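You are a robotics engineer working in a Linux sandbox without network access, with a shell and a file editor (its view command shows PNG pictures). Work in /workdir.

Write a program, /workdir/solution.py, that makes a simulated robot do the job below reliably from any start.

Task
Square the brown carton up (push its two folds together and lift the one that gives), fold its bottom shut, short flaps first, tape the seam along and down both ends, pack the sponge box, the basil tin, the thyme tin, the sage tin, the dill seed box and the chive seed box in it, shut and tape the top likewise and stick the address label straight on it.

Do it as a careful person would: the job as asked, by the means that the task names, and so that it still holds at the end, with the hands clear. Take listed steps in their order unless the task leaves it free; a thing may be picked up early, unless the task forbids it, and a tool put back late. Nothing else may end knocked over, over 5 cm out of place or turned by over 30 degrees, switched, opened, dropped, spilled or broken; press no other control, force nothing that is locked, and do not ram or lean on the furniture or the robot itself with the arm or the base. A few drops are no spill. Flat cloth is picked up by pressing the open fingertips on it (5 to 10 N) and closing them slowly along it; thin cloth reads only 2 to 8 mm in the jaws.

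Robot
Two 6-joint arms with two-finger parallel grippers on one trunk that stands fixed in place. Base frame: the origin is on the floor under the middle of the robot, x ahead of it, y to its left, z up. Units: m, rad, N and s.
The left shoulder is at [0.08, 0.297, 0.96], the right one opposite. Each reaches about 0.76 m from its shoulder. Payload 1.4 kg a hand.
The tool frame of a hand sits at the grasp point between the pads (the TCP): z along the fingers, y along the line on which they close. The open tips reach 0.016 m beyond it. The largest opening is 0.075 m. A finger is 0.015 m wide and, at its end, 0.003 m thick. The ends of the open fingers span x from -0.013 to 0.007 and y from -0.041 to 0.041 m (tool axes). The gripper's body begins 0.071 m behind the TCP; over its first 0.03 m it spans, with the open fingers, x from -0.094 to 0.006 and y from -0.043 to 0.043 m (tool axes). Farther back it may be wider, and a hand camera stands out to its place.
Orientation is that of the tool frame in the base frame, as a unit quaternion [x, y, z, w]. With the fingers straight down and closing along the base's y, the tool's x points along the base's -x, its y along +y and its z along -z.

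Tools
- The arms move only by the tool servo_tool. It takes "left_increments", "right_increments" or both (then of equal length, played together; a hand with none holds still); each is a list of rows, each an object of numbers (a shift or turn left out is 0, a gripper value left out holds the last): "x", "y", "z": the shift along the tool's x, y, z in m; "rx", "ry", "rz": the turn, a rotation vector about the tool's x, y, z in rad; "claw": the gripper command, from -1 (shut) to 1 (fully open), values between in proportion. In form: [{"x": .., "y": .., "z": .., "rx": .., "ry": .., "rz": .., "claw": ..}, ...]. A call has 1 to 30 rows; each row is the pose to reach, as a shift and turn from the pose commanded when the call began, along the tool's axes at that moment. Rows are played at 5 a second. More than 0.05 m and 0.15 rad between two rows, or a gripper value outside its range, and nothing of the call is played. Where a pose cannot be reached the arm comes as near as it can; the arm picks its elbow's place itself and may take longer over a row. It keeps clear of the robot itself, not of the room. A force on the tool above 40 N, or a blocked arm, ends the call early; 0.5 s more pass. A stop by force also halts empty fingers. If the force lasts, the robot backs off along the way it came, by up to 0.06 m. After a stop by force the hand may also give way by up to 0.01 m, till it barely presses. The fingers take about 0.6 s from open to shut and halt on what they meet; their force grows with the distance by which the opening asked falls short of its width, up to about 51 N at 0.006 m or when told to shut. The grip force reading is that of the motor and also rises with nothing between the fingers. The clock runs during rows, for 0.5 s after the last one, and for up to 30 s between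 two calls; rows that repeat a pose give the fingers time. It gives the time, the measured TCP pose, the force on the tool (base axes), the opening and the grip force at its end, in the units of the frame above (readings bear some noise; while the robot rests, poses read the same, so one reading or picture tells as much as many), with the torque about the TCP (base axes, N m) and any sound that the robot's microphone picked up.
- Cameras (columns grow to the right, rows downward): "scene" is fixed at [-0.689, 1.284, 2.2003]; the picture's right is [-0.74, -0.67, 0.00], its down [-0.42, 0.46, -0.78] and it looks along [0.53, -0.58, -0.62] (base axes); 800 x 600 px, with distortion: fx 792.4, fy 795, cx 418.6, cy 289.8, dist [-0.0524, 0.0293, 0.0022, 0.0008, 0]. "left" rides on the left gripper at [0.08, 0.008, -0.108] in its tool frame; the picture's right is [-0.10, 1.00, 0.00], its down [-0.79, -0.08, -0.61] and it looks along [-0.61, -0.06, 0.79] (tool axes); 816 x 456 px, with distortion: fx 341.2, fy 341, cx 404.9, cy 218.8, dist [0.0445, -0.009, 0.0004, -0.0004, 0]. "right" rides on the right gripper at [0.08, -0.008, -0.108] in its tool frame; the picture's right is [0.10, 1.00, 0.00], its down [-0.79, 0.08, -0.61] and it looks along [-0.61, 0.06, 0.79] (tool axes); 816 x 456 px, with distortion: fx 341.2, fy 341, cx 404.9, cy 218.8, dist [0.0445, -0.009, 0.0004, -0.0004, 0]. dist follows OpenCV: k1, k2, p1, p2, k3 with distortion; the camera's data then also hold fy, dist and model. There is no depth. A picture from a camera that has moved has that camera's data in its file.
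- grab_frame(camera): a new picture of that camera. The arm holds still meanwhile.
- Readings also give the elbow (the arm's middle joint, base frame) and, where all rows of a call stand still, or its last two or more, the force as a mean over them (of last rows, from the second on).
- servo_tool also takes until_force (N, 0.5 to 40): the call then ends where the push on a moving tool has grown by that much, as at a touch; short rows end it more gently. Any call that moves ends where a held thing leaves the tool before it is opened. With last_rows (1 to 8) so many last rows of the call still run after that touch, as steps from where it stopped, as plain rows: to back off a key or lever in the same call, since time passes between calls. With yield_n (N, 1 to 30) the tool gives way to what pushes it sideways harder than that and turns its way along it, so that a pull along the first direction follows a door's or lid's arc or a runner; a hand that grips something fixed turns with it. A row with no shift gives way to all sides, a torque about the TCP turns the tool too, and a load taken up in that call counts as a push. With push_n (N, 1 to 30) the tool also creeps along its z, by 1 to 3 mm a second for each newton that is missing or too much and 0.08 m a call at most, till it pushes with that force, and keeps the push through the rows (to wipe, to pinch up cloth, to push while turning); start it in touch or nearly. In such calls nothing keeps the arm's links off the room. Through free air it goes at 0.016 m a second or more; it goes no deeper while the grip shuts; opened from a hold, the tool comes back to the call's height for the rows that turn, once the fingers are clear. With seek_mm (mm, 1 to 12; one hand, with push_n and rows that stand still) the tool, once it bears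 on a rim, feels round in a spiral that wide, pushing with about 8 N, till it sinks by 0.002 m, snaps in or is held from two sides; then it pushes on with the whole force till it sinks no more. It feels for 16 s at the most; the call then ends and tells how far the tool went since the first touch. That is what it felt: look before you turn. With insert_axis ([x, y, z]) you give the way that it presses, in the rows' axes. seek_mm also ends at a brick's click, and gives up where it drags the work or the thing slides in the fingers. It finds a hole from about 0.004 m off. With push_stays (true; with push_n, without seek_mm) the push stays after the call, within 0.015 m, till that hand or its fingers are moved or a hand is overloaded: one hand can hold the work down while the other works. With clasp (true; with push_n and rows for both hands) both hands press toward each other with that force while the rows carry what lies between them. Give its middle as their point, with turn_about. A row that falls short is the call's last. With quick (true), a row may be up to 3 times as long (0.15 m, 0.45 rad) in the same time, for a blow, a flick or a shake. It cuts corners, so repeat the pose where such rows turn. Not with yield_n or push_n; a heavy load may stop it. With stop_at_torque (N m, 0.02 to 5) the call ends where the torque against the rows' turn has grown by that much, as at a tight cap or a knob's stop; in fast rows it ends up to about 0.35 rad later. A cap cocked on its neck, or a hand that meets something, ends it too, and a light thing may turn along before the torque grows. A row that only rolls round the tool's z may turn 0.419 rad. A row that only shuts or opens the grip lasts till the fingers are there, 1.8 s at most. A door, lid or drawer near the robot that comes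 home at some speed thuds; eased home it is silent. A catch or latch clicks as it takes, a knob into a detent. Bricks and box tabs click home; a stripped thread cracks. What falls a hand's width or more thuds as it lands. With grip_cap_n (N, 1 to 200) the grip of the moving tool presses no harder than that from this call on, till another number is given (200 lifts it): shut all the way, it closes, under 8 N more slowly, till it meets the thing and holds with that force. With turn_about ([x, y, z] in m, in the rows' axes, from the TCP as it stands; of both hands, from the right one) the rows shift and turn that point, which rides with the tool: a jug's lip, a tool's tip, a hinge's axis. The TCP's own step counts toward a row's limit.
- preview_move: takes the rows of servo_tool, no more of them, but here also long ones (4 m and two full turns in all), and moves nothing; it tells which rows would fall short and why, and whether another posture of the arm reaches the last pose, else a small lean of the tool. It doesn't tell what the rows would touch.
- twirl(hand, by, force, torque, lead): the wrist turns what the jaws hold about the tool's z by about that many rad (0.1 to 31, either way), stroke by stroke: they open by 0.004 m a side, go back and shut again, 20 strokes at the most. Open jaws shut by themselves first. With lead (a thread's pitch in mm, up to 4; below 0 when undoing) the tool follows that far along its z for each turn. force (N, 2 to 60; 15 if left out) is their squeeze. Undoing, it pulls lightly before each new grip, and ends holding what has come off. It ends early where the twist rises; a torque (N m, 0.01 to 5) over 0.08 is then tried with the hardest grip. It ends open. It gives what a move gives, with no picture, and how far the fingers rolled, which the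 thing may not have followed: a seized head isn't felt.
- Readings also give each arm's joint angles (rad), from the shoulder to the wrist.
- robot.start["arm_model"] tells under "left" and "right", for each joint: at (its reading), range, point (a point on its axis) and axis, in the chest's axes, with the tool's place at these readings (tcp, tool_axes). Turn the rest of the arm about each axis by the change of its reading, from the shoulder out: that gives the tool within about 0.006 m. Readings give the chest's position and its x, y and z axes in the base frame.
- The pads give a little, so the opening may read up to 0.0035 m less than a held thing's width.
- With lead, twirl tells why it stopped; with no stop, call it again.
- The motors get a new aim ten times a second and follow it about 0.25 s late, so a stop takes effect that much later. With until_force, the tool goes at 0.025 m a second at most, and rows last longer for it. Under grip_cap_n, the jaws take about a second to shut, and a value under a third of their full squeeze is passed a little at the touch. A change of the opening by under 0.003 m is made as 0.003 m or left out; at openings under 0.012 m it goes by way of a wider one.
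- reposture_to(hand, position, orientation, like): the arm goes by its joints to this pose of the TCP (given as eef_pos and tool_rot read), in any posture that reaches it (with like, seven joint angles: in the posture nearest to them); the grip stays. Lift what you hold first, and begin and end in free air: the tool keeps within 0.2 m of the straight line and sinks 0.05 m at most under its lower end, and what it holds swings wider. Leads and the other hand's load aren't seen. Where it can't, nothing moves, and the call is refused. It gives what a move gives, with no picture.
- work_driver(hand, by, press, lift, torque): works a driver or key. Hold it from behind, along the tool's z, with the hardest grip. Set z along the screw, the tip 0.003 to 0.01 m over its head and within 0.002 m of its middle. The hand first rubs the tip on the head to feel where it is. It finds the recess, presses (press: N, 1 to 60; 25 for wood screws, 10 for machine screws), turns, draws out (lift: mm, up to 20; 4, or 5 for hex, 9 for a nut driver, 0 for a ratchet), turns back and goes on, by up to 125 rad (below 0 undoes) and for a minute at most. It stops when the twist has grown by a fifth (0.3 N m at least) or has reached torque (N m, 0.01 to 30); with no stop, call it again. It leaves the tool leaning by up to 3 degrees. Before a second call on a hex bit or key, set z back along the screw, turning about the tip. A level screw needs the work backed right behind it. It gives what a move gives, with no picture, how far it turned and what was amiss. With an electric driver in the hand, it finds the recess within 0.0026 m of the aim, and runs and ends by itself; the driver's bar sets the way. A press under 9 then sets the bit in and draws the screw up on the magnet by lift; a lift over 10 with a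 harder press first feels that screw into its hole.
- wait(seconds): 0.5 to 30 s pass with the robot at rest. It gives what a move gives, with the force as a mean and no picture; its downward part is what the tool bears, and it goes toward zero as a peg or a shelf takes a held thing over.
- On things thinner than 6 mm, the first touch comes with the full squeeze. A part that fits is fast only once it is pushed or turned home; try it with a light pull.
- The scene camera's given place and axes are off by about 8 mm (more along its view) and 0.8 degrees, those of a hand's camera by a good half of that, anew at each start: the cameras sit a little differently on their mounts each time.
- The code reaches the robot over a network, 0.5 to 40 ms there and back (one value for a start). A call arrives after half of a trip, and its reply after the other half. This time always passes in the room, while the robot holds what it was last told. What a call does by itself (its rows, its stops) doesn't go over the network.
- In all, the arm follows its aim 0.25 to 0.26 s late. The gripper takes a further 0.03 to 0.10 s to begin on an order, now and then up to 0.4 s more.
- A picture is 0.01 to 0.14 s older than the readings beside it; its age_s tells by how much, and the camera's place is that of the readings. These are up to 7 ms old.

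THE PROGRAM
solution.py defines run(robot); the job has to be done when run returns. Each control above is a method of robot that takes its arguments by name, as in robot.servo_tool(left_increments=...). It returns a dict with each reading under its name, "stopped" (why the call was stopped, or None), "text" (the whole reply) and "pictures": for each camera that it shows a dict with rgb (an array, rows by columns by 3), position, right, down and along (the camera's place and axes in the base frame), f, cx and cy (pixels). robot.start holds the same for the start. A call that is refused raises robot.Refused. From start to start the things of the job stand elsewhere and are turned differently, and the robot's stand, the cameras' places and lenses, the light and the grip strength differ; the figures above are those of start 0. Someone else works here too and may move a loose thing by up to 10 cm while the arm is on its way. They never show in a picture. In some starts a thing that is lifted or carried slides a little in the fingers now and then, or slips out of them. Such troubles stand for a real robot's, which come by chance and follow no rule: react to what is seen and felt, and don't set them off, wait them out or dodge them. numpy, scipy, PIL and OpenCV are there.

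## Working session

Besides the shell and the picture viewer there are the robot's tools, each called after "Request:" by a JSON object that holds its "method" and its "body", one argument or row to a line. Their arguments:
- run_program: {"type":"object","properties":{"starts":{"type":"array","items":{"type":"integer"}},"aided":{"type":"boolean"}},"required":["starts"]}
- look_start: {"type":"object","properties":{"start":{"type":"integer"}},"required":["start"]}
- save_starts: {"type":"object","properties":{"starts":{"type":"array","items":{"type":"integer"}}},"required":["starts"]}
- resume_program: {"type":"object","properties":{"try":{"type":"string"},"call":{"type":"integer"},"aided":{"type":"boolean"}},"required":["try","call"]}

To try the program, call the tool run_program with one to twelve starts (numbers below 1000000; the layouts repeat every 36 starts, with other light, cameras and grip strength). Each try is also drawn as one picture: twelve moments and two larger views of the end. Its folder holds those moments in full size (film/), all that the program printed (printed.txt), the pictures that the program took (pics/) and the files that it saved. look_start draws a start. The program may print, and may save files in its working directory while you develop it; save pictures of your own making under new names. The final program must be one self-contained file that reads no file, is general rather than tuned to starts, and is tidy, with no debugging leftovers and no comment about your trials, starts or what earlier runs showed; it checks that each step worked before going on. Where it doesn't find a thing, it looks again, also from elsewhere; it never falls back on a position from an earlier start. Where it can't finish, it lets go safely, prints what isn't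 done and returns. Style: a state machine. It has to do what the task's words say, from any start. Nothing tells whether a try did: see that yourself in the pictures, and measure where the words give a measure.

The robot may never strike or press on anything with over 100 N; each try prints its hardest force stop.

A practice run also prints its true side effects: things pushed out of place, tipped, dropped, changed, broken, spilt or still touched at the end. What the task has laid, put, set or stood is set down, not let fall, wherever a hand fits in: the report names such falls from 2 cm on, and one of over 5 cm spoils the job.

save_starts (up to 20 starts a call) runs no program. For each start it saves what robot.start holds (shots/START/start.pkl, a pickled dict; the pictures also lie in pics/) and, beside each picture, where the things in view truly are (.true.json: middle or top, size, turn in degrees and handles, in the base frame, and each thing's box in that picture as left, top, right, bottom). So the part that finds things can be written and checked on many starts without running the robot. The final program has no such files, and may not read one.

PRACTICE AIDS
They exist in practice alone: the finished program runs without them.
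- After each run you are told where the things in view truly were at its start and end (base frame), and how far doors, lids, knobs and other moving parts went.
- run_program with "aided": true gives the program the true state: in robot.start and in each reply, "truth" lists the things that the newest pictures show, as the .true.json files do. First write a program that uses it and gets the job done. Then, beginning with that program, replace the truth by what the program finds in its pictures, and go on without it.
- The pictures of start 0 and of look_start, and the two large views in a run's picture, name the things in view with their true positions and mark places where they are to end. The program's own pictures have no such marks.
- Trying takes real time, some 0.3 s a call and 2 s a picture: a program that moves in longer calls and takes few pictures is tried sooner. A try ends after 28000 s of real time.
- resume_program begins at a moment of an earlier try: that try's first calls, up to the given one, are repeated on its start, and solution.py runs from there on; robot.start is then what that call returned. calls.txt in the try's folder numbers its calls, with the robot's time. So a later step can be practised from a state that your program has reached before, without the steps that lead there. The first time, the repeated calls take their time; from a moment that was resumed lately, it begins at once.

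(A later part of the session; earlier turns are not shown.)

```bash
cd /workdir && cat src/e_zmodels.py src/f_eyes.py | cut -c1-200
```

```text
# ------------------------------------------------------------------ fitting shapes to pictures
# A shape is a list of convex solids and their poses, in a frame that stands on the table.

PRINT = 0.0001  # half the height of a solid that stands for a patch of colour


class Solid:
    """An upright prism: the planes of its faces, and points along its edges with the step from one to the next."""

    def __init__(self, outline, half_height, edged=True):
        self.outline = outline
        low, high = (np.c_[outline, np.full(len(outline), z)] for z in (-half_height, half_height))
        self.planes = np.unique(ConvexHull(np.r_[low, high]).equations.round(6), axis=0)
        points, steps = [], []
        for a, b in zip(np.r_[low, high, low], np.r_[np.roll(low, 1, 0), np.roll(high, 1, 0), high]):
            count = round(norm(b - a) / 0.008) * edged
            points += [a + (b - a) * (k + 0.5) / count for k in range(count)]
            steps += [(b - a) / max(count, 1)] * count
        self.points, self.steps = np.reshape(points, (-1, 3)), np.reshape(steps, (-1, 3))
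        self.printed = np.full(len(points), half_height == PRINT)


@functools.lru_cache(maxsize=None)
def block(x, y, z):
    return Solid(vec((-x, -y), (x, -y), (x, y), (-x, y)), z)


@functools.lru_cache(maxsize=None)
def drum(radius, z):
    angles = np.linspace(0, 2 * np.pi, min(32, int(radius / 0.0008)), endpoint=False)
    return Solid(radius * np.c_[np.cos(angles), np.sin(angles)], z)


def first_hits(shape, eye, rays):
    """At which multiple of its length each ray meets the shape or the table, and the surface's normal there."""
    depth, normals = np.where(rays[:, 2] < 0, (TABLE - 0.001 - eye[2]) / np.minimum(rays[:, 2], -1e-9), 1e9), np.tile(Z, (len(rays), 1))
    for solid, T in shape:
        faces = solid.planes[:, :3] @ T[:3, :3].T
        toward = rays @ faces.T
        crossing = -(faces @ (eye - T[:3, 3]) + solid.planes[:, 3]) / np.where(toward == 0, 1e-12, toward)
        entries = np.where(toward < 0, crossing, -np.inf)
        entry = entries.max(1)
        hit = (entry > 0) & (entry < depth) & (entry < np.where(toward < 0, np.inf, crossing).min(1))
        depth[hit], normals[hit] = entry[hit], faces[entries[hit].argmax(1)]
    return depth, normals


def edge_points(shape):
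    """Points on the edges of a shape, and the next point after each."""
    return np.concatenate([apply(T, [solid.points, solid.points + solid.steps]) for solid, T in shape], axis=1)


def showing(shape, points, printed, view):
    """Which of these edge points a view shows as an edge."""
    eye = view.pose[:3, 3]
    rays = points[0] - eye
    length, aside = norm(rays, axis=1), np.cross(rays, points[1] - points[0])
    aside *= (1.2 / view.lens[0, 0] * length / (norm(aside, axis=1) + 1e-12))[:, None]
    seen = np.flatnonzero((1 - first_hits(shape, eye, rays)[0]) * length < 0.001)
    both = rays[seen] + aside[seen], rays[seen] - aside[seen]
    (depth, normals), (depth2, normals2) = (first_hits(shape, eye, side) for side in both)
    step = ((both[0] * depth[:, None] - both[1] * depth2[:, None]) * normals).sum(1)
    return seen[((normals * normals2).sum(1) < 0.9) | (np.abs(step) > 0.002) | printed[seen]]


def in_picture(view, points):
    """Edge points' pixels, their edges' normals and direction numbers, and the length that each stands for."""
    pixels, ahead = view.project(points)
    along = ahead - pixels
    angle = np.arctan2(along[..., 0], -along[..., 1])
    return (pixels, np.stack([np.cos(angle), np.sin(angle)], -1), np.rint(angle * BINS / np.pi).astype(int) % BINS,
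            np.minimum(norm(along, axis=-1), 12))


def lookup(maps, directions, pixels):
    column, row = (np.clip(np.rint(pixels[..., k]), 0, maps.shape[-1 - k] - 1).astype(int) for k in (0, 1))
    return maps[directions, row, column]


class Fit:
    """A model, which is a function from values to a shape, laid over some views."""

    def __init__(self, model, values, views):
        self.model, self.values, self.views = model, np.array(values, float), views
        shape = model(self.values)
        self.points, self.counts = edge_points(shape), [len(solid.points) for solid, _ in shape]
        printed = np.concatenate([solid.printed for solid, _ in shape])
        self.seen = [showing(shape, self.points, printed, view) for view in views]

    def support(self, points=None, width=1.3):
        """How many pixels of the model's edges the pictures bear out."""
        total, points = 0, self.points if points is None else points
        for view, seen in zip(self.views, self.seen):
            pixels, _, directions, lengths = in_picture(view, points[..., seen, :])
            total += (lookup(view.evidence(width), directions, pixels) * lengths).sum(-1) / 100
        return total

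    def score(self):
        return self.support()

    def extent(self):
        """How many pixels of the model's edges are in sight."""
        sights = [in_picture(view, self.points[:, seen]) for view, seen in zip(self.views, self.seen)]
        return sum(lookup(view.free[None], 0, sight[0]) @ sight[3] for view, sight in zip(self.views, sights))

    @property
    def share(self):
        return self.score / (self.extent + 50)

    @property
    def merit(self):
        """Edges that the pictures should show and don't count against a fit."""
        return self.score - 0.17 * self.extent

    def at(self, values):
        return Fit(self.model, values, self.views)

    def swept(self, reach, turn, count, width=4):
        """The likeliest places within reach for a model whose first values are x, y and yaw."""
        pivot = self.points[0].mean(0) * (1, 1, 0)
        size = norm((self.points[0] - pivot)[:, :2], axis=1).max()
        pitch = 0.0045 * width * np.median([norm(view.pose[:3, 3] - self.points[0].mean(0)) for view in self.views])
        steps = [step * np.arange(-(span // step), span // step + 1) for span, step in ((reach, pitch), (reach, pitch), (turn, 1.4 * pitch / size))]
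        shifts = grid(steps[0], steps[1], [0])
        few = copy.copy(self)
        used = np.unique(np.concatenate([seen[::3] for seen in self.seen]))
        few.seen = [np.flatnonzero(np.isin(used, seen[::3])) for seen in self.seen]
        turned = [(self.points[:, None, used] - pivot) @ Rz(a).T + pivot for a in steps[2]]
        scores = np.stack([few.support(points + shifts[:, None], width) for points in turned], -1).reshape(tuple(map(len, steps)))
        peaks = np.argwhere(scores == maximum_filter(scores, 3))
        fits = []
        for i, j, k in peaks[np.argsort(-scores[tuple(peaks.T)])[:count]]:
            place = Rz(steps[2][k]) @ (vec(*self.values[:2], 0) - pivot) + pivot
            fits.append(self.at([place[0] + steps[0][i], place[1] + steps[1][j], self.values[2] + steps[2][k], *self.values[3:]]))
        return fits

    def only(self, solid):
        """The fit of one of the model's solids."""
        first, count = np.cumsum([0, *self.counts])[solid], self.counts[solid]
        part = copy.copy(self)
        part.seen = [seen[(seen >= first) & (seen < first + count)] for seen in self.seen]
        return part

    def scanned(self, index, choices, margin=0, solid=None):
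        """The fit with one of its values changed to the best of some choices; one far from it must be better by a margin."""
        def changed(choice):
            return self.at(np.r_[self.values[:index], choice, self.values[index + 1:]])

        def worth(choice):
            fit = changed(choice) if solid is None else changed(choice).only(solid)
            return fit.support(width=2) - 0.2 * fit.extent - margin * min(abs(choice - self.values[index]) / rad(15), 1)

        choice = max([self.values[index], *choices], key=worth)
        return changed(max(choice + np.linspace(-0.5, 0.5, 5) * (choices[1] - choices[0]), key=worth))

    def polished(self, sizes, reaches=(7, 4, 3, 2)):
        """Draw the model's edges onto the nearest ones in the pictures; sizes tell how unsure the values are."""
        fit, sizes = self, np.array(sizes, float)
        for reach in reaches:
            moved = np.array([edge_points(self.model(fit.values + 0.01 * change))[0] for change in np.diag(sizes)])
            offsets, slopes, misses, weights = np.arange(-reach, reach + 0.1, 0.5), [], [], []
            for view, seen in zip(fit.views, fit.seen):
                pixels, normals, directions, lengths = in_picture(view, fit.points[:, seen])
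                distance = lookup(view.edge_distance, directions[:, None], pixels[:, None] + offsets[:, None] * normals[:, None])
                pull = (distance <= 2) * np.exp(-2 * (offsets / reach) ** 2)
                pull = pull * (np.abs(offsets - offsets[pull.argmax(1)][:, None]) <= 1)
                misses.append(pull @ offsets / (pull.sum(1) + 1e-9))
                weights.append(lengths / 30 * pull.any(1))
                slopes.append(((view.project(moved[:, seen]) - pixels) * normals).sum(-1).T / 0.01)
            slopes, misses, weights = map(np.concatenate, (slopes, misses, weights))
            change = np.zeros(len(sizes))
            for _ in range(5):
                weighted = slopes.T * weights / (1 + ((misses - slopes @ change) * 3 / reach) ** 2)
                change = np.linalg.solve(weighted @ slopes + np.eye(len(sizes)), weighted @ misses)
            fit = fit.at(fit.values + change * sizes)
        return fit

    def refined(self, sizes):
        """Polish the fit, and see if it has not caught on edges that run close by the right ones."""
        fit = self.polished(sizes)
        return best([fit] + [other.polished(sizes, (3, 2, 2)) for other in fit.swept(0.014, 0, 2, width=1.3)])


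def placed(values):
    """A model's first values are x, y, yaw and how much too high it seems to be."""
    return standing_at(*values[:3], TABLE + values[3])


def best(fits):
    return max(fits, key=lambda fit: fit.merit)


# The carton's body has z along its walls toward its bottom; its turn about y, and its middle's height, in each lie.
CONTENTS = Solid(block(WALL - BOARD, END - BOARD, 1).outline, 0.035, edged=False)
LIES = {Lie.TUBE: (-90, None), Lie.BOTTOM_UP: (0, 0.126), Lie.ON_SIDE: (90, WALL), Lie.UPRIGHT: (180, 0.0525)}


def carton_shape(lie, values):
    """The four upper flaps, the walls and the other flaps, from its place, opening and upper flaps' angles."""
    turn, height = LIES[lie]
    over = (WALL - BOARD) * vec(np.sin(values[4]), -np.cos(values[4]), 0)
    body = placed(values) @ pose((0, over[1], BOARD + over[0]) if lie is Lie.TUBE else Z * height, Ry(rad(turn)))
    along = Y * (END - BOARD)
    ring = [over - along, over + along, along - over, -along - over]
    upper, others = [], []
    for k in (2, 1, 0, 3) if lie is Lie.UPRIGHT else range(4):
        a, b, short = ring[k], ring[(k + 1) % 4], k % 2
        wall = body @ pose((a + b) / 2, Rz(np.arctan2(*(b - a)[1::-1]) - np.pi / 2)) @ pose(X * BOARD / 2)
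        half = (WALL if short else END) - BOARD
        others.append((block(BOARD / 2, half, 0.0505 - short * BOARD), wall))
        for top in (False, True):
            is_upper = top == (lie is Lie.UPRIGHT)
            shut = not top and lie in (Lie.ON_SIDE, Lie.UPRIGHT)
            angle = np.pi / 2 if shut else values[5 + len(upper)] if is_upper else 0
            hinge = wall @ pose(R=Rx(np.pi * top)) @ pose(Z * (0.0505 - short * BOARD), Ry(-angle))
            (upper if is_upper else others).append((block(BOARD / 2, half - 0.002, FLAP / 2), hinge @ pose(Z * FLAP / 2)))
    if lie is Lie.UPRIGHT:
        others.append((CONTENTS, placed(values) @ pose(Z * 0.035)))
    if lie is Lie.ON_SIDE or min(values[5::2]) > SHUT:
        others.append((block(TAPE, END, PRINT), body @ pose(Z * (-0.0525 if lie is Lie.UPRIGHT else 0.0525))))
    return upper + others


def carton_fit(carton, views):
    values = np.r_[carton.place[:2, 3], yaw_of(carton.place), 0, carton.opening, carton.flaps]
    return Fit(functools.partial(carton_shape, carton.lie), values, views)


def carton_of(fit):
    return Carton(standing_at(*fit.values[:2], wrap(fit.values[2])), fit.model.args[0], fit.values[4], fit.values[5:])


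def carton_in(views, guesses, reach):
    """The best fit within reach of the guesses, with the flaps that stand free set as they are seen."""
    def sizes(fit):
        carton = carton_of(fit)
        free = carton.lie in (Lie.BOTTOM_UP, Lie.UPRIGHT) and not carton.shut
        return np.r_[0.01, 0.01, 0.05, 0.002, 0.04, 1e-6 + 0.05 * free * vec(1, carton.gaping, 1, carton.gaping)]

    guesses = [*guesses, *(replace(guess, flaps=SPRUNG) for guess in guesses if guess.shut)]
    fits = [fit for guess in guesses for fit in carton_fit(guess, views).swept(reach, 0.15 + 4 * reach, 4)]
    fit = best(fit.polished(sizes(fit)) for fit in fits)
    carton = carton_of(fit)
    if carton.lie is Lie.TUBE:
        fit = fit.scanned(4, rad(range(2, 130, 4)))
    elif carton.lie is not Lie.ON_SIDE and not carton.shut:
        for flap in (0, 2):
            fit = fit.scanned(5 + flap, rad(range(-12, 70 if carton.flaps[1::2].max() > rad(40) else 25, 6)), 50, flap)
        for flap in (1, 3) if carton_of(fit).gaping else ():
            fit = fit.scanned(5 + flap, rad(range(-12, 105, 6)), 30, flap)
    return fit.refined(sizes(fit))


def rigid(parts, base=0.0):
    return lambda values: [(solid, raised(placed(values), base) @ T) for solid, T in parts]


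def fitted(model, views, starts, reach, turn, sizes=(0.005, 0.005, 0.05, 0.002)):
    """The best fit of a rigid model near some starts, each of them x, y and yaw."""
    return best(fit.polished(sizes) for start in starts for fit in Fit(model, (*start, 0), views).swept(reach, turn, 3))


def spotted(views, spots, middle, reach, yaws=(0,), count=1):
    """The likeliest x, y and yaw near a middle for a thing that has spots, each given as its tint and its place over the table."""
    cell = 0.004
    steps = np.arange(-1, 1, cell / (reach + 0.13)) * (reach + 0.13)
    cells, scores = grid(steps + middle[0], steps + middle[1], [TABLE]), 0
    for tint, place in spots:
        pixels = [view.project(cells + Z * place[2]) for view in views]
        votes = sum(lookup(view.likeness(tint)[None], 0, at) / 100 for view, at in zip(views, pixels))
        sights = sum(lookup(view.free[None], 0, at) for view, at in zip(views, pixels))
        votes = np.sqrt(cv2.GaussianBlur((votes / (sights + 0.3)).reshape(len(steps), -1), (0, 0), 0.014 / cell))
        scores += np.array([np.roll(votes, -np.rint(Rz(yaw) @ place / cell).astype(int)[:2], (0, 1)) for yaw in yaws])
    scores *= np.hypot(*np.meshgrid(steps, steps)) < reach
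    peaks = np.argwhere(scores == maximum_filter(scores, 7))
    peaks = peaks[np.argsort(-scores[tuple(peaks.T)])[:count]]
    return [vec(middle[0] + steps[i], middle[1] + steps[j], yaws[k]) for k, i, j in peaks if scores[k, i, j] > 0.2 * len(spots)]


< truncated lines 282-310 >
...een of the leaflet')
    yaw = max(rad(range(-40, 41)), key=lambda yaw: len(on_plane(yaw)))
    local = on_plane(yaw)
    foot = Rz(yaw) @ (local[:, 0].mean() / np.cos(POSTER_LEAN), np.percentile(local[:, 1], (2, 98)).mean(), 0)
    model = rigid([(block(0.001, 0.21, 0.15), pose(R=Ry(POSTER_LEAN)) @ pose(Z * 0.15))])
    return fitted(model, views, [(*foot[:2], yaw)], 0.04, 0.03)


def tray_in(views, middle, reach):
    spots = [(ware.tint, vec(*ware.on_tray, 0.009 + 0.25 * ware.size[2])) for ware in WARES]
    starts = spotted(views, spots, middle, reach, rad(range(-180, 180, 5)))
    if not starts:
        raise Trouble('the goods are not to be seen')
    return fitted(rigid([(block(*TRAY), pose(Z * TRAY[2]))]), views, starts, 0.025, 0.15)


def ware_parts(ware):
    """A ware and the print on its top."""
    middle, top = (pose(Z * ware.size[2] * part) for part in (0.5, 1))
    if ware.round:
        return [(drum(*ware.size[1:] / 2), middle), (drum(0.0178, PRINT), top), (drum(0.0217, PRINT), top)]
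    short, long = np.sort(ware.size[:2] / 2)
    return [(block(*ware.size / 2), middle),
            (block(0.885 * long, 0.62 * short, PRINT), top @ pose(R=Rz(np.pi / 2 * ware.size[:2].argmax())) @ pose(Y * 0.24 * short))]


def ware_in(views, ware, near, reach, tray):
    """The best fit of a ware, on the tray or off it, or None if nothing has its colour."""
    fits, sizes = [], (0.005, 0.005, 0.1, 0.002)
    for x, y, _ in spotted(views, [(ware.tint, Z * (0.009 + 0.7 * ware.size[2]))], near, reach, count=2):
        for base in {0.009 * (box_distance(vec((x, y, TRAY_TOP)), tray, TRAY)[0] < rim) for rim in (0.0001, 0.02)}:
            for yaw in [0] if ware.round else rad(range(0, 360, 45)):
                fits += Fit(rigid(ware_parts(ware), base), (x, y, yaw, 0), views).swept(0.03, 0 if ware.round else 0.45, 3)
    fits = sorted((fit.polished(sizes) for fit in fits), key=lambda fit: -fit.merit)
    return best(fit.refined(sizes) for fit in fits[:6]) if fits else None


def warmth(fit, points, normal):
    """How much more red than blue each view shows at points on a face of the shape; nan where they are hidden."""
    shape, found = fit.model(fit.values), []
    for view in fit.views:
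        eye, pixels = view.pose[:3, 3], view.project(points)
        rays = points - eye
        seen = lookup(view.free[None], 0, pixels) & (first_hits(shape, eye, rays)[0] > 0.97) & (-rays @ normal > 0.3 * norm(rays, axis=1))
        red, blue = np.log(lookup(np.moveaxis(cv2.blur(view.rgb, (3, 3)), 2, 0), [[0], [2]], pixels) + 5.0)
        found.append(np.where(seen, red - blue, np.nan))
    return np.array(found)


# ------------------------------------------------------------------ looking

# Where anything may be until the table has been seen.
UNSEEN = {'unseen things': (pose((0.65, 0, TABLE)), vec(0.42, 0.8, 0.1)),
          'unseen poster': (pose((0.8, 0.05, TABLE), Ry(POSTER_LEAN)), vec(0.2, 0.42, 0.5)),
          'unseen wall': (pose((0.5, -0.68, 1.2)), vec(1, 0.2, 1))}
REST = {LEFT: pose((0.29, 0.46, 0.99), Rz(0.4) @ DOWN), RIGHT: pose((0.33, -0.33, 0.98), DOWN)}


class Eyes:
    """Takes the hands' cameras to where they can see a thing, and tells the bench where it is."""

    def __init__(self, rig, bench):
        self.rig, self.bench = rig, bench
        self.sight = None

    def snap(self, hand):
        rig = self.rig
        picture = rig.picture(hand)
        return View(picture, hand, rig.joints(hand), rig.errors[hand], rig.width(hand), rig.parts(OTHER[hand]))

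    def vantage(self, hand, centre, distance, azimuth, elevation):
        """A free pose in which the hand's camera sees a point from about this far, this side and this high."""
        rig, back = self.rig, inv(camera_mount(hand))
        other, now = rig.standing(OTHER[hand]), inverse(hand, rig.aim[hand])[0]
        changes = grid(rad(range(-75, 76, 15)), rad(range(-24, 25, 12)), (-0.15, 0, 0.15), rad(range(-75, 76, 25)))
        found = []
        for cost, (turn, rise, far, roll) in sorted(zip(norm(changes * (1, 1.3, 2, 0.4), axis=1), changes.tolist())):
            if found and cost > min(found)[0]:
                break
            R = Rz(azimuth + turn) @ Ry(-elevation - rise)
            T = pose(centre + R[:, 0] * distance * (1 + far), axes(-R[:, 0], R[:, 1]) @ Rz(roll) @ Rx(-0.15)) @ back
            q, margin = inverse(hand, rig.told(hand, T)) if inverse(hand, T)[1] > 0 else (None, 0)
            if margin > 0.06 and q[2] > STRETCHED and rig.clearance(hand, q, JAW, other=other) > 0.035:
                found.append((cost + 0.5 * norm((q - now) * LEVERS), len(found), T))
        return min(found)[2] if found else None

    def look(self, centre, distance, ways):
        """Pictures of a point by {hand: (azimuth, elevation)}, with the azimuth counted toward the hand's side."""
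        for hand, (azimuth, elevation) in ways.items():
            T = self.vantage(hand, centre, distance, SIDE[hand] * rad(azimuth), rad(elevation))
            try:
                if T is not None:
                    self.rig.travel(hand, T, JAW, dwell=2)
            except Trouble:
                self.rig.back_off(hand)
        return [self.snap(hand) for hand in ways]

    def tour(self, hand, count):
        """Pictures of the leaflet behind the work, from postures as different as there is room for."""
        rig, postures, views = self.rig, [], []
        other, mount = rig.standing(OTHER[hand]), camera_mount(hand)
        while len(postures) < count:
            place = rig.random.uniform((0.3, -0.12, 0.88), (0.55, 0.4, 1.1)) * (1, SIDE[hand], 1)
            T = pose(place, rot(rig.random.normal(0, 0.5, 3)) @ Ry(-0.45) @ DOWN)
            (q, margin), C = inverse(hand, T), T @ mount
            if margin > 0.15 and unit((0.66, 0.05, 0.8) - C[:3, 3]) @ C[:3, 2] > 0.88 and rig.clearance(hand, q, other=other) > 0.05:
                postures.append(q)
        while postures:
            q = postures.pop(int(norm(postures - rig.joints(hand), axis=1).argmin()))
            with contextlib.suppress(Trouble):
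                rig.travel(hand, forward(hand, q), dwell=2)
                views.append(self.snap(hand))
        return views

    def calibrate(self, aside):
        """Look the table over with both hands and learn the arms' errors; gives the views of the table and the marks seen."""
        rig, table, views = self.rig, [], []
        rig.obstacles.update(UNSEEN)
        rig.travel(RIGHT, REST[RIGHT])
        for hand, side in SIDE.items():
            for across, azimuth, elevation in ((0.37, 180, 65), (0.37, 235, 50), (0.2, 180, 55), (0.02, 180, 62), (0.02, 125, 55)):
                table += self.look(vec(0.47, across * side, TABLE), 0.4, {hand: (azimuth + aside, elevation)})
            views += self.tour(hand, 18)
            rig.travel(hand, REST[hand])
        errors, marks = adjust(table + views, find_tracks(table + views))
        rig.calibrate(errors)
        return table, marks

    def survey(self, aside):
        self.furnish(*self.calibrate(aside))
        self.bench.forget('unseen')

    def furnish(self, views, marks):
        """Find the things on the table, and correct the arms' height by how high they seem to lie."""
        rig, bench = self.rig, self.bench
        sweep = carton_fit(Carton(standing_at(0.46, 0.07, 0)), views).swept(0.2, 0.6, 6)
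        flat = best(fit.polished([0.01, 0.01, 0.05, 0.01] + [1e-6] * 5) for fit in sweep)
        gun = gun_in(views[3:9], standing_at(0.48, -0.3, 0), 0.25, height=0.01)
        if min(flat.share, gun.share + 0.05) < 0.35:
            raise Trouble('the carton or the tape gun is not to be seen')
        lift = -(2 * flat.values[3] + gun.values[3]) / 3
        rig.calibrate([rig.errors[hand] + lift * np.eye(15)[8] for hand in HANDS])
        for view in views:
            view.pose = raised(view.pose, lift)
        poster, tray = poster_in(views, marks + Z * lift), tray_in(views, (0.48, 0.37), 0.25)
        bench.set_poster(standing_at(*poster.values[:3]))
        bench.set_tray(standing_at(*tray.values[:3]))
        bench.set_station(standing_at(*gun.values[:3], GUN_HEIGHT))
        bench.set_gun(bench.station)
        bench.set_carton(carton_of(flat))
        bench.stands_on_table(*bench.carton.box)

    def find_carton(self, azimuth=135, elevation=45):
        """Look at the carton from both sides, and again from farther off if it is not where it should be."""
        bench = self.bench
        for farther, turn, rise in ((0, 0, 0), (0.03, 20, 12), (0.08, -15, 8), (0.12, 35, 20)):
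            guess, (middle, half) = bench.carton, bench.carton.box
            ways = {hand: (azimuth + turn + side * deg(yaw_of(middle)) / 2, elevation + rise) for hand, side in SIDE.items()}
            views = self.look(middle[:3, 3], max(0.36, 0.3 + 0.8 * half[2]) + farther, ways)
            for reach in 0.04, 0.13 + farther:
                self.sight = carton_in(views, bench.cartons, reach)
                if self.sight.share > 0.33:
                    bench.set_carton(carton_of(self.sight))
                    if apart(bench.carton.place, guess.place)[0] < 0.06:
                        return bench.carton
                    break
        raise Trouble('the carton is not to be seen')

    def confirm_carton(self, hands):
        """Someone may have moved the carton while the hands were on their way."""
        carton, sizes = self.bench.carton, [0.004, 0.004, 0.02, 0.002, 0.02] + [0.03] * 4
        guess = carton_fit(carton, [self.snap(hand) for hand in hands])
        here = guess.polished(sizes)
        if here.share < 0.25:
            there = best(fit.polished(sizes) for fit in guess.swept(0.11, 0.35, 4, width=7))
            moved = carton_of(there)
            if there.share > max(0.25, here.share + 0.1) and there.merit > here.merit + 100 and apart(moved.place, carton.place)[0] > 0.012:
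                self.bench.set_carton(moved, carton)
                raise Trouble('the carton has been moved')

    def contrast(self, points, normal, offsets):
        """How much warmer in colour the carton was last seen at some points than beside them; all is in its crease's frame."""
        B = raised(carton_of(self.sight).crease, self.sight.values[3])
        here, *beside = (warmth(self.sight, apply(B, points + offset), B[:3, :3] @ normal) for offset in (0, *offsets))
        return here - np.fmin.reduce(beside)

    def taped(self, side, depth):
        """How much warmer in colour one of the carton's ends is just inside the tape's edges than just outside, so far down."""
        edges = [self.contrast(grid([0.015 * half], [side * END], vec(-0.003, 0, 0.003) - depth), Y * side, [0.019 * half * X]) for half in (-1, 1)]
        return np.fmax.reduce(np.concatenate(edges).mean(1))

    def sees_bare_end(self):
        self.find_carton(azimuth=105, elevation=30)
        return any(self.taped(side, depth) < 0.075 for side in (-1, 1) for depth in (0.012, 0.032))

    def sees_label_on_carton(self):
        spots = apply(LABEL_PLACE, grid((-0.04, -0.02, 0, 0.02, 0.04), (0, 0.02), [0]))
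        return (np.fmin.reduce(self.contrast(spots, Z, [spots * (-2, 0, 0)])) < -0.2).sum() >= 4

    def search(self, hand, place):
        """Pictures in which to look for a thing, and how far from its place: from where the hand is, then from farther and farther."""
        yield [self.snap(hand)], 0.13
        for distance, azimuth in ((0.26, 180), (0.32, 130), (0.38, 220)):
            yield self.look(place[:3, 3], distance, {hand: (azimuth, 65)}), 0.6 * distance

    def find_gun(self):
        for views, reach in self.search(RIGHT, self.bench.gun):
            fit = gun_in(views, self.bench.gun, reach)
            if fit.share > 0.4:
                self.bench.set_gun(standing_at(*fit.values[:3], GUN_HEIGHT))
                return self.bench.gun
        raise Trouble('the tape gun is not to be seen')

    def find_hold(self, hold, trusting):
        """How the gun sits in the right hand, where it may have slid; on trust it sits as it was taken."""
        G, slides = self.rig.at(RIGHT) @ inv(hold), np.arange(-0.018, 0.007, 0.006)

        def slid(values):
            return pose((values[0], values[3], values[1]), Ry(values[2]))

        fit = held_in([self.snap(hand) for hand in HANDS], lambda values: [(solid, G @ slid(values) @ T) for solid, T in GUN_PARTS],
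                      grid(slides, slides, [0], [0]), (0.005, 0.005, 0.03, 0.001))
        if fit.share > 0.4:
            return inv(slid(fit.values * (1, 1, 1, 0) - (0.003, 0.002, 0, 0))) @ hold
        if not trusting:
            raise Trouble('the tape gun does not sit well in the hand')
        return hold

    def spot_ware(self, ware, views, reach):
        """Whether these views show a ware; of the yaws that it looks alike in, it keeps the nearest to its last one."""
        last = self.bench.wares[ware.name]
        fit = ware_in(views, ware, last[:2, 3], reach, self.bench.tray)
        if fit is None or fit.share < 0.33:
            return False
        middle = fit.model(fit.values * (1, 1, 1, 0))[0][1]
        turn = 0 if ware.round else wrap(yaw_of(middle) - yaw_of(last), np.pi)
        self.bench.set_ware(ware, pose(middle[:3, 3], Rz(yaw_of(last) + turn)))
        return True

    def find_wares(self, wares):
        views = [view for azimuth in (150, 210) for view in self.look(self.bench.tray[:3, 3], 0.27, {LEFT: (azimuth, 70)})]
        for ware in wares:
            self.spot_ware(ware, views, 0.13)

    def find_ware(self, ware):
        if any(self.spot_ware(ware, *found) for found in self.search(LEFT, self.bench.wares[ware.name])):
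            return self.bench.wares[ware.name]
        raise Trouble(f'the {ware.name} is not to be seen')

    def find_label(self):
        guess = self.bench.station @ LABEL_ON_FEEDER
        for azimuth, elevation in ((190, 60), (215, 70), (170, 75)):
            views = self.look(guess[:3, 3], 0.22, {RIGHT: (azimuth, elevation)})
            fit = fitted(rigid([(SHEET, pose())], guess[2, 3] - TABLE), views, [(*guess[:2, 3], yaw_of(guess))], 0.04, 0.2)
            if fit.share > 0.5:
                return standing_at(*fit.values[:3], guess[2, 3])
        raise Trouble('the label is not to be seen')

    def find_hanging_label(self, B):
        """How to shift the crease's frame so that the label, hanging over the carton, comes down in its place."""
        end = raised(LABEL_PLACE, 0.035) @ pose(X * LABEL[0])

        def model(values):
            return [(SHEET, B @ end @ pose((*values[:2], values[3]), Ry(values[4]) @ Rz(values[2])) @ pose(-X * LABEL[0]))]

        starts = grid((-0.012, 0, 0.012), np.linspace(-0.016, 0.016, 5), (-0.15, 0, 0.15), (-0.01, 0, 0.01), [rad(52)])
        fit = held_in([self.snap(LEFT)], model, starts, (0.005, 0.005, 0.05, 0.005, 0.05))
        if fit.share < 0.38:
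            raise Trouble('the hand missed the label')
        return end @ inv(standing_at(*fit.values[:3], 0)) @ inv(end)
```

```bash
cd /workdir && cat src/e_things.py; cat dev2/data.py; cat dev2/fk.sh; ls runs | tail -12
```

```text
# ------------------------------------------------------------------ the things on the table

WALL, END = 0.0785, 0.1135  # half the carton's outer width and length
BOARD, FLAP, HEIGHT = 0.0035, 0.075, 0.1
TAPE, SHUT = 0.024, rad(80)  # half the tape's width; only tape keeps a long flap farther in than this
SPRUNG = rad((52, 90, 52, 90))  # where the folded flaps come to rest
BOTTOM_UP, UPRIGHT = TABLE + 0.176, TABLE + 0.103  # heights of the upper crease
TRAY_TOP = TABLE + 0.009
TRAY = vec(0.095, 0.135, 0.0045)
POSTER_LEAN = rad(30)

GUN_HEIGHT, HANDLE_WIDTH = TABLE + 0.038, 0.022
ROLLER, GUN_CENTRE, GUN_WEIGHT = vec(0.141, -0.05, 0), vec(0.035, 0, -0.005), vec(0, 0, 2.9)
GUN_SHAPE = np.r_[balls(grid(np.linspace(-0.137, -0.02, 6), [-0.017], [0]), 0.017),
                  balls([(0.04 + 0.03 * np.cos(a), 0.012 + 0.03 * np.sin(a), 0) for a in rad(range(0, 360, 45))], 0.027),
                  balls(grid((0.1, 0.125), [-0.04], [0]), 0.027)]
LABEL = vec(0.057, 0.038, 0)
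LABEL_ON_FEEDER = pose((-0.005, -0.137, 0.046))  # from the tape gun's place
LABEL_PLACE = pose((-0.036, 0, 0.003), Rz(np.pi / 2))  # from the middle of the carton's top


@dataclass(eq=False)
class Ware:
    """One of the goods: its size has y where the jaws close; then come its place on the tray and where it goes in the carton."""
    name: str
    tint: tuple
    size: np.ndarray
    on_tray: tuple
    across: float
    along: float
    base: float = 0.0

    @property
    def round(self):
        return self.size[0] == self.size[1]


# The goods lie near the carton's middle, where they leave the short flaps room to be folded well in.
TIN = vec(0.05, 0.05, 0.032)
WARES = [Ware('sponge box', (0.62, -0.8), vec(0.08, 0.052, 0.042), (-0.047, 0.082), -0.008, 0.005),
         Ware('basil tin', (-0.18, -0.52), TIN, (0.05, -0.088), 0.04, 0.033),
         Ware('thyme tin', (0.28, 0.2), TIN, (0.05, 0), 0.04, -0.032),
         Ware('sage tin', (-0.1, 0.1), TIN, (0.05, 0.088), -0.04, 0, base=0.041),
         Ware('dill seed box', (0.3, -1.1), vec(0.06, 0.042, 0.024), (-0.047, -0.09), 0.04, 0, base=0.03),
         Ware('chive seed box', (0.53, -0.03), vec(0.042, 0.06, 0.024), (-0.047, -0.008), 0.035, 0, base=0.054)]


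def standing_at(x, y, yaw, z=TABLE):
    return pose((x, y, z), Rz(yaw))


def under(T, z):
    """Where a thing comes to stand if it drops from T."""
    return standing_at(T[0, 3], T[1, 3], yaw_of(T), z)


def gun_boxes(T):
    return {'gun roll': (T @ pose((0.04, 0.012, 0)), vec(0.05, 0.05, 0.029)),
            'gun nose': (T @ pose((0.11, -0.035, 0)), vec(0.045, 0.03, 0.029)),
            'gun handle': (T @ pose((-0.08, -0.017, 0)), vec(0.073, 0.013, 0.018))}


class Lie(Enum):
    """How the carton rests on the table."""
    TUBE = 'on a long wall, open at both ends'
    BOTTOM_UP = 'bottom up'
    ON_SIDE = 'on a long wall, with its bottom shut'
    UPRIGHT = 'upright'


@dataclass
class Carton:
    """The carton's place on the table, how far it is opened, and how far its upper flaps are folded in."""
    place: np.ndarray
    lie: Lie = Lie.TUBE
    opening: float = rad(2)
    flaps: np.ndarray = field(default_factory=lambda: np.zeros(4))  # far, left, near, right

    @property
    def gaping(self):
        return self.flaps[::2].max() < rad(40)

    @property
    def shut(self):
        return self.flaps[::2].min() > SHUT

    @property
    def crease(self):
        return raised(self.place, (BOTTOM_UP if self.lie is Lie.BOTTOM_UP else UPRIGHT) - TABLE)

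    @property
    def bounds(self):
        """The lowest and highest corner of a box round it, in the frame of its place."""
        reach = HEIGHT / 2 + FLAP
        if self.lie is Lie.TUBE:
            over, up = 0.152 * np.cos(self.opening), 0.152 * np.sin(self.opening)
            return vec(-reach, -END - max(over, 0), 0), vec(reach, END - min(over, 0), up + 2 * BOARD)
        if self.lie is Lie.ON_SIDE:
            return vec(-reach, -END, 0), vec(HEIGHT / 2 + BOARD, END, 2 * WALL)
        return vec(-WALL, -END, 0), vec(WALL, END, self.crease[2, 3] - TABLE + max(FLAP * np.cos(self.flaps.min()), BOARD))

    @property
    def box(self):
        low, high = self.bounds
        return self.place @ pose((low + high) / 2), (high - low) / 2


class Bench:
    """What is known of the things on the table, kept as the rig's obstacles."""

    def __init__(self, rig):
        self.obstacles = rig.obstacles
        self.marks = np.zeros((0, 2))
        self.station = self.gun = self.tray = self.carton = None
        self.cartons, self.wares = (), {}

    def stands_on_table(self, T, half):
        self.marks = np.r_[self.marks, apply(T, corners(half))[:, :2]]

    def on_the_table(self, points):
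        """How far points lie inside the part of the table that things were seen to stand on."""
        planes = ConvexHull(self.marks).equations
        return -(points[:, :2] @ planes[:, :2].T + planes[:, 2]).max()

    def set_poster(self, foot):
        self.obstacles['poster'] = foot @ pose(R=Ry(POSTER_LEAN)) @ pose((0.1, 0, 0.15)), vec(0.1, 0.215, 0.155)
        self.stands_on_table(foot, (0, 0.21, 0))

    def set_tray(self, T):
        self.tray = raised(T, TRAY[2])
        self.obstacles['tray'] = self.tray, TRAY
        self.stands_on_table(T, TRAY)
        for ware in WARES:
            self.set_ware(ware, self.tray @ pose((*ware.on_tray, TRAY[2] + ware.size[2] / 2)))

    def set_station(self, T):
        """T is the tape gun's own place, on a board that it shares with the label feeder."""
        self.station = T
        board = T @ pose((0, -0.068, -0.0335)), vec(0.165, 0.135, 0.0045)
        edge = apply(board[0], corners(board[1]))[:, 1].min()
        self.obstacles.update({'board': board, 'feeder': (T @ pose((0.008, -0.137, 0.01)), vec(0.075, 0.06, 0.039)),
                               'wall': (pose((0.5, edge - 0.235, 1.2)), vec(1, 0.2, 1))})
        self.stands_on_table(*board)

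    def set_gun(self, T):
        self.gun = T
        self.forget('gun')
        if T is not None:
            self.obstacles.update(gun_boxes(T))

    def set_ware(self, ware, T):
        self.wares[ware.name] = T
        self.forget(ware.name)
        if T is not None:
            self.obstacles[ware.name] = T, ware.size / 2

    def set_carton(self, *cartons):
        """The first is how the carton should be, any others are how it may be."""
        self.carton, self.cartons = cartons[0], cartons
        self.forget('carton')
        self.obstacles.update({f'carton {k}': carton.box for k, carton in enumerate(cartons)})

    def forget(self, prefix):
        for name in [name for name in self.obstacles if name.startswith(prefix)]:
            del self.obstacles[name]


"""offline access to recorded looks"""
import sys,glob,pickle,os,importlib,time
os.environ.setdefault('OMP_NUM_THREADS','1'); os.environ.setdefault('OPENBLAS_NUM_THREADS','1')
sys.path.insert(0,'/workdir'); sys.path.insert(0,'/workdir/dev')
src=''.join(open(f).read() for f in sorted(glob.glob('/workdir/src/[a-z]_*.py')))
open('/tmp/srcall.py','w').write(src); exec(compile(src,'/tmp/srcall.py','exec'),globals())
np.set_printoptions(precision=4,suppress=True,linewidth=200)
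def thaw(d):
    v=View(dict(rgb=cv2.imdecode(d['png'],1),f=d['lens'][0,0],fy=d['lens'][1,1],cx=d['lens'][0,2],cy=d['lens'][1,2],dist=d['dist']),d['hand'],d['q'],np.zeros(15),d['opening'],d['other_arm']); v.pose=d['pose']; return v
def files(run,kind='*'): return sorted(glob.glob(f'/workdir/runs/{run}*/look*_{kind}.pkl'))
def load(f):
    d=pickle.load(open(f,'rb')); d['views']=[thaw(v) for v in d['views']]; d['name']=f.split('/')[-2].replace('start','')+':'+f.split('look')[-1][:3]
    if int(d['name'][:3])<92:
        dz=-1e-3*DZ.get(start_of(d),-4)
        for v in d['views']: v.pose=raised(v.pose,dz)
        d['at']={h:raised(T,dz) for h,T in d['at'].items()}
        if 'marks' in d: d['marks']=d['marks']+Z*dz
    return d
DZ={16:-4.2,18:-2.2,19:-2.4,3:-7.1,2:-2.6,5:-4.3,7:-4.5,0:-3.5}
def cart(c): return Carton(c[0],Lie[c[1]],c[2],c[3])
def bright(im,g=0.7): return (255*(im/255.)**g).astype('uint8')
def show(ims,cols=2,scale=1.0):
    ims=[cv2.resize(i,None,fx=scale,fy=scale,interpolation=cv2.INTER_AREA) for i in ims]; h=max(i.shape[0] for i in ims); w=max(i.shape[1] for i in ims); cols=min(cols,len(ims))
    W=np.zeros((h*((len(ims)+cols-1)//cols),w*cols,3),'uint8')
    for k,i in enumerate(ims): W[k//cols*h:k//cols*h+i.shape[0],k%cols*w:k%cols*w+i.shape[1]]=i if i.ndim==3 else i[...,None]
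    cv2.imwrite('/tmp/m.png',W[...,::-1])
def ortho(v,z=TABLE,x=(0.15,0.85),y=(-0.8,0.75),res=0.002):
    xs=np.arange(x[1],x[0],-res); ys=np.arange(y[1],y[0],-res); P=np.stack([*np.meshgrid(xs,ys,indexing='ij'),np.full((len(xs),len(ys)),z)],-1)
    return cv2.remap(v.rgb,v.project(P).astype('float32'),None,cv2.INTER_LINEAR)
def start_of(d): return int(d['name'].split('_')[1].split(':')[0])
def station_of(start):
    from lay import layout
    L=layout(start)['address label']; return standing_at(*L['centre'][:2],rad(L['yaw']+90),GUN_HEIGHT)@pose((0.005,0.137,0))
def cvals(c): return np.r_[c.place[:2,3],yaw_of(c.place),0,c.opening,c.flaps]
def overlay(fit,k,edges=False,crop=True,zoom=1):
    v=fit.views[k]; im=bright(v.rgb).copy(); im[~v.free]//=2
    if edges: im[v.edge_distance.min(0)==0]=(0,0,255)
    px,n,b,l=in_picture(v,fit.points[:,fit.seen[k]]); ev=lookup(v.evidence(1.3),b,px); ok=lookup(v.free[None],0,px)
    im=cv2.resize(im,None,fx=zoom,fy=zoom,interpolation=cv2.INTER_CUBIC)
    for p,e in zip(px[ok],ev[ok]): cv2.circle(im,tuple((((p+.5)*zoom-.5)*8).round().astype(int)),8,(0,255,0) if e>30 else (255,0,0),-1,cv2.LINE_AA,3)
    if crop and ok.any():
        lo=np.maximum(px[ok].min(0)*zoom-15,0).astype(int); hi=(px[ok].max(0)*zoom+15).astype(int); im=im[lo[1]:hi[1],lo[0]:hi[0]]
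    return np.ascontiguousarray(im)
SIZES=np.r_[0.01,0.01,0.05,0.002,0.03,[0.1]*4]
import hashlib,inspect
_sharp=sharp_edges; _key=hashlib.md5(src[src.index('def edge_filter'):src.index('class View')].encode()).hexdigest()[:6]; os.makedirs('/tmp/ec',exist_ok=True)
def sharp_edges(rgb):
    f='/tmp/ec/'+_key+hashlib.md5(rgb[::7,::7].tobytes()).hexdigest()[:16]+'.png'
    if not os.path.exists(f): cv2.imwrite(f+'t.png',sum(e.astype('uint16')<<k for k,e in enumerate(_sharp(rgb)))); os.rename(f+'t.png',f)
    m=cv2.imread(f,-1); return [(m>>k)&1>0 for k in range(BINS)]
def cfit(c,views): return Fit(functools.partial(carton_shape,c.lie),cvals(c),views)
def ware_truth(d,w):
    t=d['truth'].get(w.name); return t and standing_at(*t['centre'][:2],rad(t['yaw']+90*(w.name[0]=='c')),t['centre'][2])
def surveys():
    seen={}
    for r in ('082','084','085','086','088','091'):
        for f in files(r,'survey'): seen[f.split('start')[1].split('/')[0]+('' if r!='091' else 'b')]=f
    return list(seen.values())
#!/bin/bash
cd /workdir; export OMP_NUM_THREADS=1 OPENBLAS_NUM_THREADS=1; mkdir -p /tmp/fk
echo "$@" | tr ' ' '\n' | xargs -P2 -I{} sh -c 'python dev/fake.py {} 0 > /tmp/fk/{}.txt 2>&1'
for k in "$@"; do echo -n "== $k $(grep -o "DONE[0-9]* [0-9]*" /tmp/fk/$k.txt | tail -1) "; sed "s,[A-Z_]*[0-9]\+ [0-9]\+; ,,g" /tmp/fk/$k.txt | grep -v "^ at\|MARK\|^clock\|^calib\|'feeder'.*label" | awk '{c[$0]++; if(c[$0]==1) print}' | head -8 | tr '\n' ';' | cut -c1-420; echo; done | grep -v '^$'
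100_start5
100_start6
100_start8
101_start8
102_start8
103_start8
104_start8
105_start10
105_start11
105_start12
105_start7
105_start9
```

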